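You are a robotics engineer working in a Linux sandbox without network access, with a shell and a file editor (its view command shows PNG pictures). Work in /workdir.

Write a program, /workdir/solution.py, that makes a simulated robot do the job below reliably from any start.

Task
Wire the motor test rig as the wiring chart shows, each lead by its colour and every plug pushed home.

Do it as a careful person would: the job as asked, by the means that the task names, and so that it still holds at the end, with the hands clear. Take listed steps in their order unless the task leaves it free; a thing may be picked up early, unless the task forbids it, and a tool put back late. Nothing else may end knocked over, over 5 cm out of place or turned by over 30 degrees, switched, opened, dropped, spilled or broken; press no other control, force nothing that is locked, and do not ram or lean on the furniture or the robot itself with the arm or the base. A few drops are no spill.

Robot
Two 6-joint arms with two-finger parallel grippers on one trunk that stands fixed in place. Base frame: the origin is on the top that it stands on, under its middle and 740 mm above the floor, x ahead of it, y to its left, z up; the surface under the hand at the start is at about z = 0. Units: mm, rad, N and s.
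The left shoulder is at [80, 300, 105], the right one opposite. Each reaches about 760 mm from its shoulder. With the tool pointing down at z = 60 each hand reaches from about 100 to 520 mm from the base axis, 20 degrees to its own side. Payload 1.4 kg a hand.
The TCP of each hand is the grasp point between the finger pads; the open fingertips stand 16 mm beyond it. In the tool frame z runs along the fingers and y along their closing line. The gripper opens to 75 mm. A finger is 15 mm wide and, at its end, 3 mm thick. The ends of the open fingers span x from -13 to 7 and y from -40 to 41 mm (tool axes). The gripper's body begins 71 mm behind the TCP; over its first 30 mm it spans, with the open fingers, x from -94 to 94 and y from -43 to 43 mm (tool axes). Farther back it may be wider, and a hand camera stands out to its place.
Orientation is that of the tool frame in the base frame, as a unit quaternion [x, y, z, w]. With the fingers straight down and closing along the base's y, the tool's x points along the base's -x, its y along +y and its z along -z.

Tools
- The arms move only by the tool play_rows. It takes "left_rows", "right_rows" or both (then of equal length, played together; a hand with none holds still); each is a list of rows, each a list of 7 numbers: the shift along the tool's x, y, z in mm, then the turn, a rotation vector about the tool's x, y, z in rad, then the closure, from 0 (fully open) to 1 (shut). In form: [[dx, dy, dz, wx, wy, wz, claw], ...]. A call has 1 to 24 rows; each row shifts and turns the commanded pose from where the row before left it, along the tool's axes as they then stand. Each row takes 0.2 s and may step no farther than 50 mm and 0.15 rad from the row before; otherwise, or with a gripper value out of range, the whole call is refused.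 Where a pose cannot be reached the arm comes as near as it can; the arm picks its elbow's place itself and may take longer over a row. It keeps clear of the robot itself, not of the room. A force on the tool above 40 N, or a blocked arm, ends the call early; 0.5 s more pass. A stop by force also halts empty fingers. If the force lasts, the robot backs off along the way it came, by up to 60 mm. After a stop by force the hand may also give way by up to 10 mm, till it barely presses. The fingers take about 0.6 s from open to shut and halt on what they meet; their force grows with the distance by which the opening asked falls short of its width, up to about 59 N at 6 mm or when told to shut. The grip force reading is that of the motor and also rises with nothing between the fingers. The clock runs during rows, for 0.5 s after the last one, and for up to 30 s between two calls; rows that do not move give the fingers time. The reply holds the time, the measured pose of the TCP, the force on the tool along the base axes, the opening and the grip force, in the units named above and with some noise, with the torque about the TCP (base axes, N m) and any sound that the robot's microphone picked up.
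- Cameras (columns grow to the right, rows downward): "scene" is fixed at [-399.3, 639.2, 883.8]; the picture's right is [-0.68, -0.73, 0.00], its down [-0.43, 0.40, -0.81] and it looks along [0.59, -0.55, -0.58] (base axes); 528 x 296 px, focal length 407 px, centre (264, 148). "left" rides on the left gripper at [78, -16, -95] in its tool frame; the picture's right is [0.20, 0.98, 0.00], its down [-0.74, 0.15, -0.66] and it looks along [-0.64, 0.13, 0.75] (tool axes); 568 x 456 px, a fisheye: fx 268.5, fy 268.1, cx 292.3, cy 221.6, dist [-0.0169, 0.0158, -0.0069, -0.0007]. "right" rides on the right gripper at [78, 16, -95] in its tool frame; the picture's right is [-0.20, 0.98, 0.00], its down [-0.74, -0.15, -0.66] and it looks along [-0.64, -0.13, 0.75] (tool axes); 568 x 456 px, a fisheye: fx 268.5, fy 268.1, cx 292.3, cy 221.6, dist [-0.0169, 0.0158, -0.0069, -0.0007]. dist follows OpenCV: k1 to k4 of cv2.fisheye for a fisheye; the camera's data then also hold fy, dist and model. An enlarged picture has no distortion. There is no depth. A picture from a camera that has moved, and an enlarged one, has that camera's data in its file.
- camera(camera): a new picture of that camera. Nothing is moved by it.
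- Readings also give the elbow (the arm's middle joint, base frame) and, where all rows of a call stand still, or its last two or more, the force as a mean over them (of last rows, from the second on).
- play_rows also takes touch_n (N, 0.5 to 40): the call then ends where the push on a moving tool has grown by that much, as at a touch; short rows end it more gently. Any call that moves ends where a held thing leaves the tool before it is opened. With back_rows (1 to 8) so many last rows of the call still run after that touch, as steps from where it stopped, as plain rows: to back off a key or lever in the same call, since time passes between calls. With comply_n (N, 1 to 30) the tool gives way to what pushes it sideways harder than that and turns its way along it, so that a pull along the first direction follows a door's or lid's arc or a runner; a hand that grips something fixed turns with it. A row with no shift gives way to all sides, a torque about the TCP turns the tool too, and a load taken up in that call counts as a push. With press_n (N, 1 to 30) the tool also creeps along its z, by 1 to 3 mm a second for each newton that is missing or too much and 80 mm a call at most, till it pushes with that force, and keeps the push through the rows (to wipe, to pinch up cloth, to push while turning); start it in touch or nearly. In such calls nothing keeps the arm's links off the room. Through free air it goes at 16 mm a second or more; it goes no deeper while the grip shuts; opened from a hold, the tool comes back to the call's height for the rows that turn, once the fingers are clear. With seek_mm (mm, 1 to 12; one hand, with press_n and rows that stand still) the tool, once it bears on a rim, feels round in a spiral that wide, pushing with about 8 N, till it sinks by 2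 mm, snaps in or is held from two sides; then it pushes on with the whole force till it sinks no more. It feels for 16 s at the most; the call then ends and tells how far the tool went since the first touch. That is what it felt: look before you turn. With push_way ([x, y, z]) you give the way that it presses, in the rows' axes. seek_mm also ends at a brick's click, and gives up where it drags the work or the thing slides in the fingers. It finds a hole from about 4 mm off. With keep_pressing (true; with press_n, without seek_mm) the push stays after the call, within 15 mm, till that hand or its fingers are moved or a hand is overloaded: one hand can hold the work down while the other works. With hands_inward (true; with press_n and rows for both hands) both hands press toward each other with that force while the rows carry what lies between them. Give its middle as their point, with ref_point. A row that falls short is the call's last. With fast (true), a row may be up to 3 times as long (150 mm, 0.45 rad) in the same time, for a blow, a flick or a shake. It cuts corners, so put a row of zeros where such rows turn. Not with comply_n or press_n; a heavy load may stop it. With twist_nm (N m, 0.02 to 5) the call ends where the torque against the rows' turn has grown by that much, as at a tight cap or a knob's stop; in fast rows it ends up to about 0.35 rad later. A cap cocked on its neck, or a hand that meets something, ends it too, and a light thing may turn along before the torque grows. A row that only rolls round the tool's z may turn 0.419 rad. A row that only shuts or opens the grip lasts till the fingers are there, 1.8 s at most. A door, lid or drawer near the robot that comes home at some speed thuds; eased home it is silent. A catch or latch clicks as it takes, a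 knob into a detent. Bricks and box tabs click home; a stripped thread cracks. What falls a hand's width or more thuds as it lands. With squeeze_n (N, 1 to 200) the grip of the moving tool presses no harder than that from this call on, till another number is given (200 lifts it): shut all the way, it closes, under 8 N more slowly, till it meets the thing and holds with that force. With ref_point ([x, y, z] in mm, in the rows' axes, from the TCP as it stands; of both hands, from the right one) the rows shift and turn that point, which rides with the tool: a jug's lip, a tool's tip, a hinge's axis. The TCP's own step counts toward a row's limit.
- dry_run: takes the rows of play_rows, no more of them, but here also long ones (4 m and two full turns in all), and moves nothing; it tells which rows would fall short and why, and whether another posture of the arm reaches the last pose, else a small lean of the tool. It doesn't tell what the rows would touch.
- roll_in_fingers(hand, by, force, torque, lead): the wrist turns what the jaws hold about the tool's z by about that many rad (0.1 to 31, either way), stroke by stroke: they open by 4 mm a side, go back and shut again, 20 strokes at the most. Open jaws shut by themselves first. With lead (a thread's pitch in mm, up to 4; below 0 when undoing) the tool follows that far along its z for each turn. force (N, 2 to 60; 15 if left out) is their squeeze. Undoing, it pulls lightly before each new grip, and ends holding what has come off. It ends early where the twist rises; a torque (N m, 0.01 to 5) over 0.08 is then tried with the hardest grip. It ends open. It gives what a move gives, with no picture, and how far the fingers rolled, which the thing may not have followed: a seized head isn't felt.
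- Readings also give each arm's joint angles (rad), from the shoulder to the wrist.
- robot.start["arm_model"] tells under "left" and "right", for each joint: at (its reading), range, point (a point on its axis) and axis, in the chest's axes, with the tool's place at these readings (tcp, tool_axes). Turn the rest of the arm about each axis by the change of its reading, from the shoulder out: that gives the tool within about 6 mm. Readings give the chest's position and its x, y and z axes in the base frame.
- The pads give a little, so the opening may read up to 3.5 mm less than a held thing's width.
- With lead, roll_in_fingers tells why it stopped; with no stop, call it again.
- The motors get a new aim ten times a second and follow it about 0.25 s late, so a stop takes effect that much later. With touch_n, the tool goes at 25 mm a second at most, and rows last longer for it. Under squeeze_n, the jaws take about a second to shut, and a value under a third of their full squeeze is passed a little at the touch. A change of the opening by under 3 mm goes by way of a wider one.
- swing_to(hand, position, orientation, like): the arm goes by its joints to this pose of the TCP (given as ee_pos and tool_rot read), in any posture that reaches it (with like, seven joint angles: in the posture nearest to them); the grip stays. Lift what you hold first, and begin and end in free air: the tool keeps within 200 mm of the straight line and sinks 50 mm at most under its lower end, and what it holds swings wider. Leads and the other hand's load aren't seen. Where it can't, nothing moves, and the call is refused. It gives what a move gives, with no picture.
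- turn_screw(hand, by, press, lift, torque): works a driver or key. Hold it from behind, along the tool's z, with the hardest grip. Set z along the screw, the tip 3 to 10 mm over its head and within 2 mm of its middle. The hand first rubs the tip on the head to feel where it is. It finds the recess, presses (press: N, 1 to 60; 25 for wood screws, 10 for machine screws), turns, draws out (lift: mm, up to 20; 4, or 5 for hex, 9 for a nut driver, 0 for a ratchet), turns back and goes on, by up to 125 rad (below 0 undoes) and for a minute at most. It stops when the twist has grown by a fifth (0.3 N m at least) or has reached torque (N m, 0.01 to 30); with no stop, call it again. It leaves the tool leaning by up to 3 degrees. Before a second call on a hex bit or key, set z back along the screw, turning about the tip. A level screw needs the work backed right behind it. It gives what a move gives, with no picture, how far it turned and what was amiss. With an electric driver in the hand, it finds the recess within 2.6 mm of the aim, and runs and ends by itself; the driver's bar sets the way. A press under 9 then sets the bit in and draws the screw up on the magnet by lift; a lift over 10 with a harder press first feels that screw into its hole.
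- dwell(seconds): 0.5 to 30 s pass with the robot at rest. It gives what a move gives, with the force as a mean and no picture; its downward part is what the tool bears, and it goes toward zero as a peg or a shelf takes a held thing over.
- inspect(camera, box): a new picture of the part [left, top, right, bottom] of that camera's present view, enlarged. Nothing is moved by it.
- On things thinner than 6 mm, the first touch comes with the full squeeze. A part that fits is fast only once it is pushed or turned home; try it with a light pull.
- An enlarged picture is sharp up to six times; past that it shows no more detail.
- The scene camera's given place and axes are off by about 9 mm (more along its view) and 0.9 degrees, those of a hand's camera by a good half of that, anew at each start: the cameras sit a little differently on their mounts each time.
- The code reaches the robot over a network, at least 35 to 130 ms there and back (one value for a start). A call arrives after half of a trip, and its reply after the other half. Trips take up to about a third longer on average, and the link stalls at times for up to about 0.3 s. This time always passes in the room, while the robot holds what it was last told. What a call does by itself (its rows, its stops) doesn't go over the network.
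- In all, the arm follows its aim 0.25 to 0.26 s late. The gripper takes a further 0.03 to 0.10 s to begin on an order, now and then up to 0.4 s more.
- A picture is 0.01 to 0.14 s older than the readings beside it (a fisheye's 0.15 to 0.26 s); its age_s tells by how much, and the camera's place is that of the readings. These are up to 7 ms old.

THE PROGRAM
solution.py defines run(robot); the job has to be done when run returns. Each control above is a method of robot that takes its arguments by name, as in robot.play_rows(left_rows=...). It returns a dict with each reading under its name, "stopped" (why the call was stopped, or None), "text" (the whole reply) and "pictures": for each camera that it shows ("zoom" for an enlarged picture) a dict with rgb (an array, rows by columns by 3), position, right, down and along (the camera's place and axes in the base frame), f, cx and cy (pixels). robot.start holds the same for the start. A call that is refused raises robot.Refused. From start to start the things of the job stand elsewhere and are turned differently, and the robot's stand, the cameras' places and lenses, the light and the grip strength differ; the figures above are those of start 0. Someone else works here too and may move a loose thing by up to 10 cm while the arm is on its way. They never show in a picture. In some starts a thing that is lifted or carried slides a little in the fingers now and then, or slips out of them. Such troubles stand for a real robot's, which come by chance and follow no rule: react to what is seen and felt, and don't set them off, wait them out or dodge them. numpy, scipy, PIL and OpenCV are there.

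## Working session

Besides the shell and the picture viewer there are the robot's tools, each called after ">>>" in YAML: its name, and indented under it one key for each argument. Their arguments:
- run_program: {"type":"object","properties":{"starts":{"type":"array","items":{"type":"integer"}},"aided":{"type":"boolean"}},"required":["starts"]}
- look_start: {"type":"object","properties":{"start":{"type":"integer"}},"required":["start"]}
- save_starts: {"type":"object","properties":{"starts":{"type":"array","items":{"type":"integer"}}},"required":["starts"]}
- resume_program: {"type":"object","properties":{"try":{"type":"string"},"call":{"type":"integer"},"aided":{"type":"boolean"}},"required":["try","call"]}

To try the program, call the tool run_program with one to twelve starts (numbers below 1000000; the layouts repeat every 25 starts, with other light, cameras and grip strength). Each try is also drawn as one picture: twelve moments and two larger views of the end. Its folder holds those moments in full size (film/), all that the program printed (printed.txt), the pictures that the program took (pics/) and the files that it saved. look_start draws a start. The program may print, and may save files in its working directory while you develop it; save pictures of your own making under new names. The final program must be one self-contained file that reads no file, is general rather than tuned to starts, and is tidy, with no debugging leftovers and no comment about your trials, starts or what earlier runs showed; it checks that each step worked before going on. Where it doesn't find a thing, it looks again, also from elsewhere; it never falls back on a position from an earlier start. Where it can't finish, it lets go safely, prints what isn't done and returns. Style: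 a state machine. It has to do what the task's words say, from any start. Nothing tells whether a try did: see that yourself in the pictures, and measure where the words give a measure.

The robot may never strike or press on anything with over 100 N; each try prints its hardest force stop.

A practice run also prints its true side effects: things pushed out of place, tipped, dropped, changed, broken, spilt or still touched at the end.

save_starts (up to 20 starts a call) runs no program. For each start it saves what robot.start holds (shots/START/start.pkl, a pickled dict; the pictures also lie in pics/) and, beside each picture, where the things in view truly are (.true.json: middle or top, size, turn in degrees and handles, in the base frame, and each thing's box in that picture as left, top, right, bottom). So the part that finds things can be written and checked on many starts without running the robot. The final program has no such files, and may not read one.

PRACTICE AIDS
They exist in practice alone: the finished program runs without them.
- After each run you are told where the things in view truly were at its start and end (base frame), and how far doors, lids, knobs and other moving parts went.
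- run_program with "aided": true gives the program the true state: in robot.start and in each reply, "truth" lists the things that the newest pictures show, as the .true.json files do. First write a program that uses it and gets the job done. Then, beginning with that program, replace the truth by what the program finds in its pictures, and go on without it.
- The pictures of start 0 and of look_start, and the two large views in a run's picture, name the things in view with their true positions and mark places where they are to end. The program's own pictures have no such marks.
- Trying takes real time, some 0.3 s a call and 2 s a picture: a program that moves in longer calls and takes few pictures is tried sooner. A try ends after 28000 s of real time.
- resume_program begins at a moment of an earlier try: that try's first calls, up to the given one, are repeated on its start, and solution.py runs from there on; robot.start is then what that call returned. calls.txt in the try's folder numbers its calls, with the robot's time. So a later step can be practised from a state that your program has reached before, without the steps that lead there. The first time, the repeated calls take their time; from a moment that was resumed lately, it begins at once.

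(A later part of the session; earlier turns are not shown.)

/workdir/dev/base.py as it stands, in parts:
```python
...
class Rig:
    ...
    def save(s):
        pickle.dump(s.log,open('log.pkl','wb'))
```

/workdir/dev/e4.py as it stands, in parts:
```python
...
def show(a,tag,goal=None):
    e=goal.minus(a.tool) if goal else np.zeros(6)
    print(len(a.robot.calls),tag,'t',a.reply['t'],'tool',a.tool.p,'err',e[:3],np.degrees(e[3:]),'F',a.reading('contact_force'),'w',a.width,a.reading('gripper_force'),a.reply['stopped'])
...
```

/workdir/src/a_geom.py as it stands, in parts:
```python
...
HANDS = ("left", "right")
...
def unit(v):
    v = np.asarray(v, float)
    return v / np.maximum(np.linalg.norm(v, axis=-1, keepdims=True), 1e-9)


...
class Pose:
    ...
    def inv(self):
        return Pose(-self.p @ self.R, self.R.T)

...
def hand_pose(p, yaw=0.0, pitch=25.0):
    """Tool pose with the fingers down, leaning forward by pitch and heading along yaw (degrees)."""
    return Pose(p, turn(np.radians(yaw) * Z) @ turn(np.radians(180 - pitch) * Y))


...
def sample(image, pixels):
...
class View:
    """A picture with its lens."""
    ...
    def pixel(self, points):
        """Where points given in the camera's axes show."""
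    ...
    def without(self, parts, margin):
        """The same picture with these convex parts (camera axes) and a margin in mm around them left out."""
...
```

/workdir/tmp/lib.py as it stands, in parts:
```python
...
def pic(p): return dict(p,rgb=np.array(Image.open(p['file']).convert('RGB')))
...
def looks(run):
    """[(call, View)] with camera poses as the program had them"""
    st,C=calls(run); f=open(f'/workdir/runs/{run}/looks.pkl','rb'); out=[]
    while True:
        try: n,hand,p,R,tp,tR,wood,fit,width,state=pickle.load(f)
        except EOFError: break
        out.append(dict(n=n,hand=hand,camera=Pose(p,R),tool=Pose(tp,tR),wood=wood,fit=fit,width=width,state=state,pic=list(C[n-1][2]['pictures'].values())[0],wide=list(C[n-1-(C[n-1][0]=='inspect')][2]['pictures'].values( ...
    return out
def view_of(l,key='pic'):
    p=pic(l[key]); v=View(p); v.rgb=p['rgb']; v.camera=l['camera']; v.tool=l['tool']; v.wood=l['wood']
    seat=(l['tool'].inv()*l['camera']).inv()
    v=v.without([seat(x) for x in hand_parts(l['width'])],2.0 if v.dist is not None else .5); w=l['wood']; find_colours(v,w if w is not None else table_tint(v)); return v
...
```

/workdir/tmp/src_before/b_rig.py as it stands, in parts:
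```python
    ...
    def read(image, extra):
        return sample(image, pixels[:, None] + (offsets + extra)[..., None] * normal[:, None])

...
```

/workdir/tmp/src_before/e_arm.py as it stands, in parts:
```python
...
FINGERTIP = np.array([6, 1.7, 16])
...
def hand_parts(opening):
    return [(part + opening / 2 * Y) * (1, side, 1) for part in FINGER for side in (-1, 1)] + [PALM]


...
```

View /workdir/tmp/a.png

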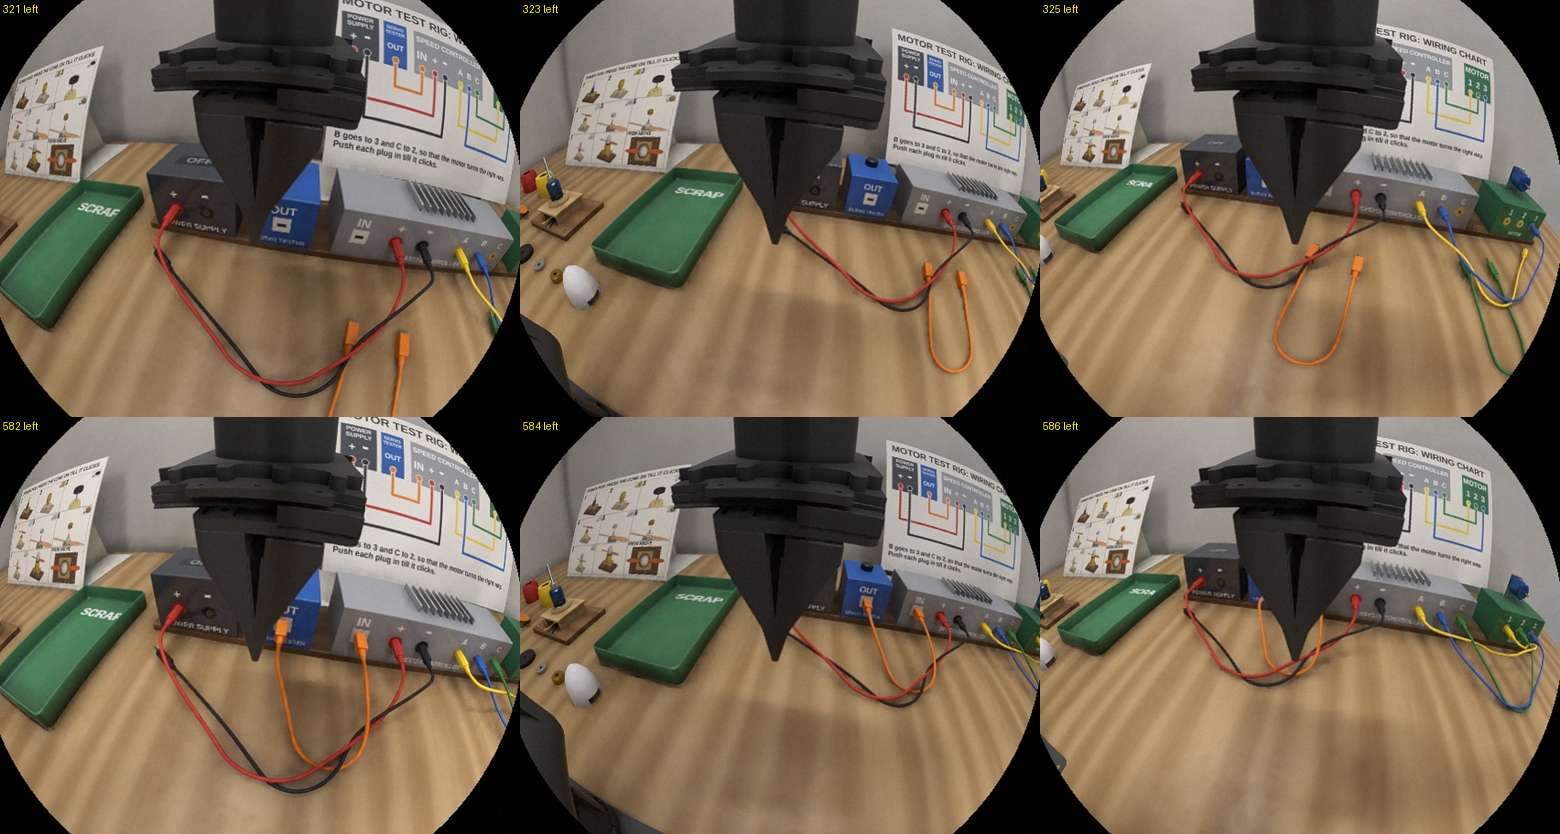

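```bash
cd /workdir && for f in src/*.py; do grep -nv '# dev$' $f | awk -v f=$(basename $f .py) '{n=index($0,":"); if (length($0)-n>124) print f":"$0}'; done | cut -c1-200; for r in runs/01[789]_* runs/020_*; do grep -c "STATE survey" $r/notes.txt; done | sort | uniq -c; python3 -m pyflakes --version 2>&1 | head -1
```

```text
a_geom:189:        """Rows and columns of points of the rig frame.  Those outside the picture fall on its border, which is not clear."""
b_rig:93:    """The camera's pose in the rig frame: its nudge from the guess, the pictures' weight, and the doubts of the points that fit."""
c_plug:18:        self.rim = np.vstack([np.linspace(a, b, int(np.linalg.norm(b - a) / 0.6), False) for a, b in zip(corners, np.roll(corners, 1, 0))])
c_plug:70:    thin = (cv2.morphologyEx(level, cv2.MORPH_BLACKHAT, np.ones((7, 7))) > 0.35) & (cv2.dilate(sum(masks.values()).astype(np.uint8), np.ones((9, 9))) == 0)
c_plug:159:        on, beyond = (view.pixel(in_camera((points + x * X) @ turns.transpose(0, 2, 1) + nudges[:, None, :3])) for points in (rim, 1.1 * rim))
c_plug:199:        total, weight = total + seen * body * (1 - flank) * (1 - front) * (0.4 + 0.6 * boot) * (1 - 0.6 * waist), weight + seen
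c_plug:218:        plug, share, _ = fit_plug(sights, colour, lying(*plug.p[:2], plug.heading, shape), [2, 2, 0.1, 0.01, 0.01, 0.1], (2, 1.2))
c_plug:233:            code = sum(cv2.dilate((view.masks[name] > 0.4).astype(np.uint8), np.ones((3, 3))) << k for k, name in enumerate(TINTS))
c_plug:289:                found.append((max(scores[best], *likeness(self.views, colour, middle[None], plug.R.T[:1])) * (0.5 + 0.5 * share), plug))
e_arm:8:    [(7, 0, 16), (7, 3.4, 16), (-1, 0, 14.5), (-1, 3, 14.5), (-9, 0, 7), (-22, 0, -9), (-22, 6, -9), (7, 0, -9), (7, 8, -9)],
e_arm:9:    [(-22, 0, -9), (-22, 6, -9), (7, 0, -9), (7, 8, -9), (8, 25.5, -54), (8, 25.5, -75), (8, 0, -75), (-65, 0, -75), (-50, 25, -75)])]
e_arm:119:        for lean, spin in sorted(itertools.product(range(0, 31, 6), (0, 25, -25, 50, -50)), key=lambda way: way[0] + abs(way[1])):
e_arm:128:        """Goes through these tool poses in straight lines.  If the arm has to dodge on the way, it makes for the last anew."""
f_plan:101:    within = (x < 10) & (x > np.interp(-z, (-16, -7, 9, 75), (-3, -11, -24, -67))) & (np.abs(y) < OPENING / 2 + 2) & (z > -45)
f_plan:114:    return min(steps, key=lambda step: 0.02 * np.linalg.norm(step) + np.exp(-((over - tip - step)[:, :2] ** 2).sum(1) / 30).sum())
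f_plan:155:        roll = way_in(arm, between_fingers(tool.inv() * plug.pose), jack, seated, 6) if jack and on_body and abs(yaw) < 90 else None
f_plan:174:    """The sum of the signs of two leads' crossings and their number, under (upper lead, lower lead) as the pictures show."""
f_plan:176:    signs, found = crossing_signs(a[:-1], np.diff(a, axis=0), b), {pair: np.zeros(2) for pair in itertools.permutations(lines)}
f_plan:193:    return np.interp(aside, (20 - doubt / 2, 32 + doubt), (1, 0)) * np.interp(grips[..., 0] + doubt, (-160, -100, -70), (0, 0.2, 1))
f_plan:250:        cost = cost + np.maximum(0, np.linalg.norm(goal - second, axis=-1) - 0.72 * length) / 15 + np.clip((70 - apart) / 14, 0, 8)
f_plan:281:            cost = cost + np.maximum(0, np.linalg.norm(goals - jack_point(OTHER_JACK[jack]), axis=1) - 0.68 * CABLE_LENGTH[colour]) / 5
g_job:36:        self.plug = self.jack = self.way = self.others = self.grasped = self.held = self.roll = self.taken_at = self.gap = None
g_job:131:            seen = [Plug(colour, pose, scene) for score, pose in hits if score > least + 0.1 * (pose.p[2] > 30) and scene.spans(pose.p[1])]
g_job:132:            kept = [plug for plug in known if plug.scene in self.scenes or abs(plug.middle[1] - scene.middle) > HALF_STRETCH]
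g_job:134:            for plug in sorted(seen[:wanted] + kept, key=lambda plug: (plug.scene not in self.scenes, abs(plug.middle[1] - plug.scene.middle))):
g_job:150:            self.crossed |= weave([view for scene in self.scenes for view in scene.views], {colour: fresh[colour] for colour in pair})
g_job:154:        return Plug(LEAD_OF[jack], seated_pose(jack), min(self.scenes, key=lambda scene: abs(scene.middle - jack_point(jack)[1])))
g_job:174:        """Pushes the held plug harder by steps, till it has clicked or will not go in, and eases off.  Tells whether it clicked."""
g_job:181:            if not clicked and (before >= 7 and short > shape.pin - 1 or before >= 13 and at_first - short - FLEX * before < 1.5):
g_job:184:            if not arm.bear(home.shifted(shift), force * X, jack + shift + shape.pin * X) or clicked or "snap" in arm.heard and force >= 16:
g_job:200:        if arm.correct(tool * Pose(-12 * Z), step=6) and arm.correct(tool, step=5) and arm.correct(tool) and arm.grip(0) and 7 < arm.width < 15:
g_job:217:            nudge, score = sharpest(view, view.camera, colour, seated_pose(jack), np.c_[x, y, z, z, z, yaw], 0.008 * np.abs(x) + 0.2 * np.abs(yaw))
g_job:284:                options.append((cost + self.free_spots(plug)[0][0] + DETOUR * (1 + self.tries[plug.colour, "laid"]), None, plug))
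g_job:350:        near = Scene(plug.scene.views + [steep, view], np.r_[plug.middle[:2] - 85, 2], np.r_[np.minimum(plug.middle[:2] + 85, (3, 200)), 95])
g_job:371:        seen, share, count = fit_plug([(view, view.camera)], plug.colour, plug.pose, [3, 3, 0.3 if flat else 1, 0.01, 0.02, 0.15])
g_job:396:            if clearance(back * self.held.inv(), self.seated) > 2 and arm.reaches(back * self.held.inv(), high * self.held.inv()):
g_job:412:        nudge, score = sharpest(view, self.arm.model.seat(), self.plug.colour, self.grasped, *slips(self.grasped), in_hand=True)
g_job:446:        if not self.bring(seated_pose(self.jack, self.roll).shifted(-(pin + 12) * X), staged_pose(arm, self.held, self.jack, self.roll)):
g_job:482:                out = self.bring(seated_pose(self.jack, self.roll).shifted(-24 * X), seated_pose(self.jack).shifted((-55, 0, 20)))
g_job:494:                goal = Pose(spot.p, turn(share * here.heading * Z) @ (np.eye(3) if self.way.on_body else turn(-here.heading * Z) @ here.R))
g_job:496:                tool = tool.shifted((1.5 - tool(FINGERTIP)[2]) * Z) if not self.way.on_body or tool(FINGERTIP)[2] < 1.5 else tool
g_job:498:                if tool(CAMERA_HOUSING)[:, 2].min() > 5 and clearance(tool, self.seated) > 3 and arm.reaches(tool, tool.shifted(60 * Z), midway):
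g_job:514:            self.bring(Pose((*self.taken_at.p[:2], max(here.p[2], self.taken_at.p[2] + 2)), self.taken_at.R), self.taken_at.shifted(2 * Z))
g_job:526:        self.crossed = {pair: value for pair, value in self.crossed.items() if not self.plug or self.plug.colour not in pair}
     45 2
      2 3
      1 4
python3.13: No module named pyflakes
```

```bash
cd /workdir && for r in runs/01[789]_* runs/020_*; do n=$(grep -c "STATE survey" $r/notes.txt); if [ $n -gt 2 ]; then echo $r; head -9 $r/notes.txt | grep -v overview | cut -c1-150; fi; done; grep -hE "^[0-9]+ [0-9]+s . (left|right) \[" runs/01[789]_*/notes.txt runs/020_*/notes.txt | sed 's/.*\(left\|right\) \[\([0-9]*\),.*/\2/' | sort -n | head -8 | xargs
```

```text
runs/017_start4
0 0s l STATE survey None None 
12 12s r right [343, 416, 416, 213, 286] [441.39 197.18   0.  ] [4.21 4.12 1.45] 
12 12s r STATE survey None None 
26 28s l left [235, 305, 301, 219, 208] [439.25 195.5    0.01] [-3.5   2.41 -0.15] 
26 28s l STATE survey None None 
37 38s l left [204, 307, 313, 212, 210] [439.35 197.8    0.01] [-2.29  2.46  1.86] 
46 50s r over -320 [457, 347, 423] 
46 50s r seen red [(0.95, array([-117., -116.,    8.]), -5, 0), (0.95, array([-121., -175.,    7.]), -4, -1)] 
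runs/019_start54
0 0s l STATE survey None None 
12 12s r right [340, 441, 414, 218, 289] [447.65 192.35  -0.01] [-2.91  0.95  0.8 ] 
12 12s r STATE survey None None 
26 27s l left [249, 324, 329, 247, 245] [438.94 196.24   0.01] [-3.22 -0.13 -2.39] 
26 27s l STATE survey None None 
37 37s l left [214, 328, 341, 249, 245] [439.3  198.2    0.01] [-3.47 -0.62 -3.49] 
46 48s r over -320 [462, 335, 279] 
46 48s r seen red [(0.93, array([-120., -175.,    6.]), -4, 0), (0.93, array([-116., -115.,    6.]), -4, 0)] 
runs/019_start60
0 0s l STATE survey None None 
12 12s r right [326, 405, 397, 258, 268] [442.81 143.4   -0.02] [ 0.53 -2.04 -2.3 ] 
12 12s r STATE survey None None 
26 27s l left [200, 268, 283, 167, 190] [438.04 135.55  -0.  ] [-3.68  0.35 -0.88] 
26 27s l STATE survey None None 
37 37s l left [162, 267, 286, 184, 206] [438.13 134.96  -0.01] [-3.4   0.85 -1.71] 
37 37s l STATE survey None None 
48 48s l left [265, 267, 291, 187, 225] [437.33 135.66   0.  ] [-3.18 -1.26  0.21] 
162 170 172 196 200 201 201 202
```

```bash
cd /workdir && cat > tmp/tips.py <<'E'
exec(open('/workdir/tmp/lib.py').read())
def tips(run,n0,show):
    L=[l for l in looks(run) if l['n']<=n0][-2:]; views=[view_of(l) for l in L]; view=views[0]; l=L[0]
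    seat=l['tool'].inv()*l['camera']; width=l['width']
    grey = np.max([v.image.mean(2) / np.median(v.image.mean(2)[v.clear > 0]) for v in views], 0)
    down = hand_pose([0, 0, 0], 0, 30).R.T @ -Z
    for tip in [(FINGERTIP + width / 2 * Y) * (1, side, 1) for side in (-1, 1)]:
        guess, lower = view.pixel(seat.inv()([tip, tip + down]))
        along, per_mm = unit(lower - guess), np.linalg.norm(lower - guess)
        a, b = np.mgrid[-30:16:0.1, -22:22:0.1] * per_mm
        pixels = guess + a[..., None] * along + b[..., None] * (-along[1], along[0])
        patch = sample(grey.astype(np.float32), pixels)
        dark, light = np.percentile(patch[:200], 10), np.percentile(patch[200:], 60)
        labels = cv2.connectedComponents((patch < 0.55 * dark + 0.45 * light).astype(np.uint8))[1]
        finger = labels == np.bincount(labels[:40].ravel())[1:].argmax() + 1
        last = np.flatnonzero(finger.any(1)).max(); columns = np.flatnonzero(finger[max(0, last - 12)])
        print(run,n0,round(dark,2),round(light,2),last,np.ptp(columns),columns.mean())
        im=np.clip(np.dstack([patch]*3)*200,0,255).astype(np.uint8); im[finger,0]=120; show.append(cv2.resize(im,(190,200)))
S=[]
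for run,n in (('017_start4',26),('019_start54',26),('019_start60',26),('019_start60',37)): tips(run,n,S)
Image.fromarray(np.hstack(S)).save('tmp/a.png')
E
python3 tmp/tips.py
```

```text
017_start4 26 0.33 0.93 269 36 224.0
017_start4 26 0.35 1.07 321 13 432.5
019_start54 26 0.42 1.03 312 35 229.5
019_start54 26 0.39 1.08 328 15 431.5
019_start60 26 0.39 0.98 289 38 239.0
019_start60 26 0.37 0.84 344 52 293.0
019_start60 37 0.4 0.95 281 38 241.0
019_start60 37 0.37 0.96 326 85 386.5
```

View /workdir/tmp/a.png

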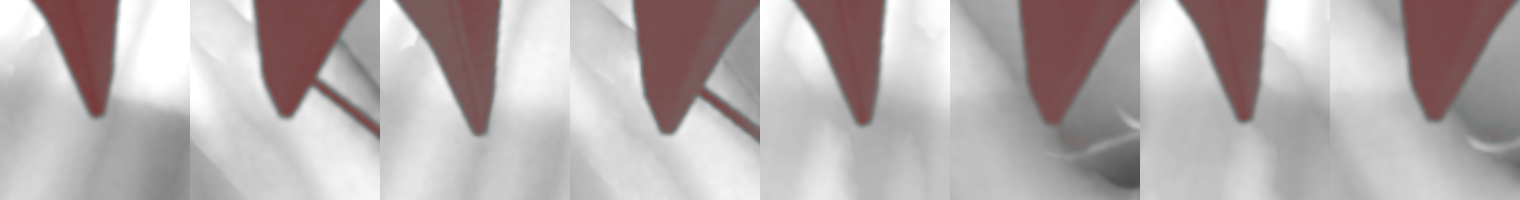

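```bash
cd /workdir && cat > tmp/tips2.py <<'E'
exec(open('/workdir/tmp/lib.py').read())
import glob
def tips(L,k):
    l=L[-1]; views=[View(pic(x['pic'])) for x in L[-k:]]; view=views[0]
    seat=l['tool'].inv()*l['camera']; width=l['width']; out=[]
    clear=view.without([seat.inv()(x) for x in hand_parts(width)],2.0).clear
    grey = np.max([v.image.mean(2) / np.median(v.image.mean(2)[clear > 0]) for v in views], 0)
    down = hand_pose([0, 0, 0], 0, 30).R.T @ -Z
    for tip in [(FINGERTIP + width / 2 * Y) * (1, side, 1) for side in (-1, 1)]:
        guess, lower = view.pixel(seat.inv()([tip, tip + down]))
        along, per_mm = unit(lower - guess), np.linalg.norm(lower - guess)
        a, b = np.mgrid[-30:16:0.1, -22:22:0.1] * per_mm
        pixels = guess + a[..., None] * along + b[..., None] * (-along[1], along[0])
        patch = sample(grey.astype(np.float32), pixels)
        dark, light = np.percentile(patch[:200], 10), np.percentile(patch[200:], 60)
        labels = cv2.connectedComponents((patch < 0.55 * dark + 0.45 * light).astype(np.uint8))[1]
        if light<1.5*dark or not labels[:40].any(): out.append((0,0,0,light/dark)); continue
        finger = labels == np.bincount(labels[:40].ravel())[1:].argmax() + 1
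        last = np.flatnonzero(finger.any(1)).max(); columns = np.flatnonzero(finger[max(0, last - 12)])
        out.append((last,columns.mean(),np.ptp(columns),light/dark))
    return np.array(out)
D=[]
for r in sorted(glob.glob('runs/01[789]_*')+glob.glob('runs/020_*')):
    run=r[5:]; L=looks(run)
    for line in open(r+'/notes.txt'):
        w=line.split()
        if len(w)>4 and w[3] in HANDS:
            l=[x for x in L if x['n']<=int(w[0])][-5:]; T=[tips(l,k) for k in (2,3,4)]; D.append(T)
            if any(np.abs(t-T[0])[:,:2].max()>4 for t in T): print(run,w[0],w[3],*[t[:,:3].round().astype(int).tolist() for t in T])
D=np.array(D); print(D.shape,np.median(D[:,1]-D[:,0],0),np.median(D[:,2]-D[:,0],0),D[...,3].min((0,2)))
E
python3 tmp/tips2.py
```

```text
017_start10 12 right [[322, 251, 46], [318, 252, 34]] [[316, 256, 33], [318, 252, 34]] [[316, 256, 33], [318, 252, 35]]
017_start10 26 left [[271, 202, 37], [283, 207, 44]] [[269, 202, 39], [284, 200, 43]] [[269, 202, 40], [284, 202, 41]]
017_start4 26 left [[274, 224, 36], [325, 432, 13]] [[274, 224, 38], [291, 394, 23]] [[275, 225, 40], [276, 308, 199]]
017_start7 26 left [[295, 222, 34], [305, 220, 38]] [[295, 222, 34], [299, 217, 42]] [[295, 222, 34], [300, 218, 41]]
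018_start12 26 left [[258, 259, 32], [251, 230, 35]] [[254, 259, 32], [251, 233, 36]] [[255, 259, 32], [245, 234, 44]]
018_start19 12 right [[268, 207, 38], [272, 201, 55]] [[269, 208, 39], [272, 206, 39]] [[269, 208, 39], [272, 206, 38]]
019_start54 26 left [[311, 230, 35], [328, 432, 15]] [[311, 230, 37], [328, 438, 2]] [[311, 230, 37], [315, 245, 228]]
019_start60 12 right [[296, 248, 34], [284, 236, 35]] [[290, 250, 39], [284, 236, 36]] [[290, 250, 39], [285, 236, 35]]
019_start60 26 left [[291, 238, 37], [346, 292, 52]] [[290, 238, 37], [287, 236, 41]] [[290, 238, 37], [288, 235, 44]]
019_start60 37 left [[288, 240, 38], [332, 387, 84]] [[287, 241, 38], [285, 242, 43]] [[288, 242, 39], [286, 242, 43]]
020_start61 26 left [[257, 239, 30], [258, 207, 34]] [[261, 240, 34], [258, 208, 35]] [[262, 240, 34], [258, 207, 36]]
020_start62 26 left [[263, 216, 37], [269, 191, 38]] [[263, 214, 35], [269, 192, 37]] [[263, 215, 36], [264, 193, 36]]
(100, 3, 2, 4) [[0.   0.   1.   0.01]
 [0.   0.   0.   0.  ]] [[ 1.    0.    1.   -0.05]
 [ 0.    0.    0.   -0.  ]] [1.9  2.17 2.17]
```

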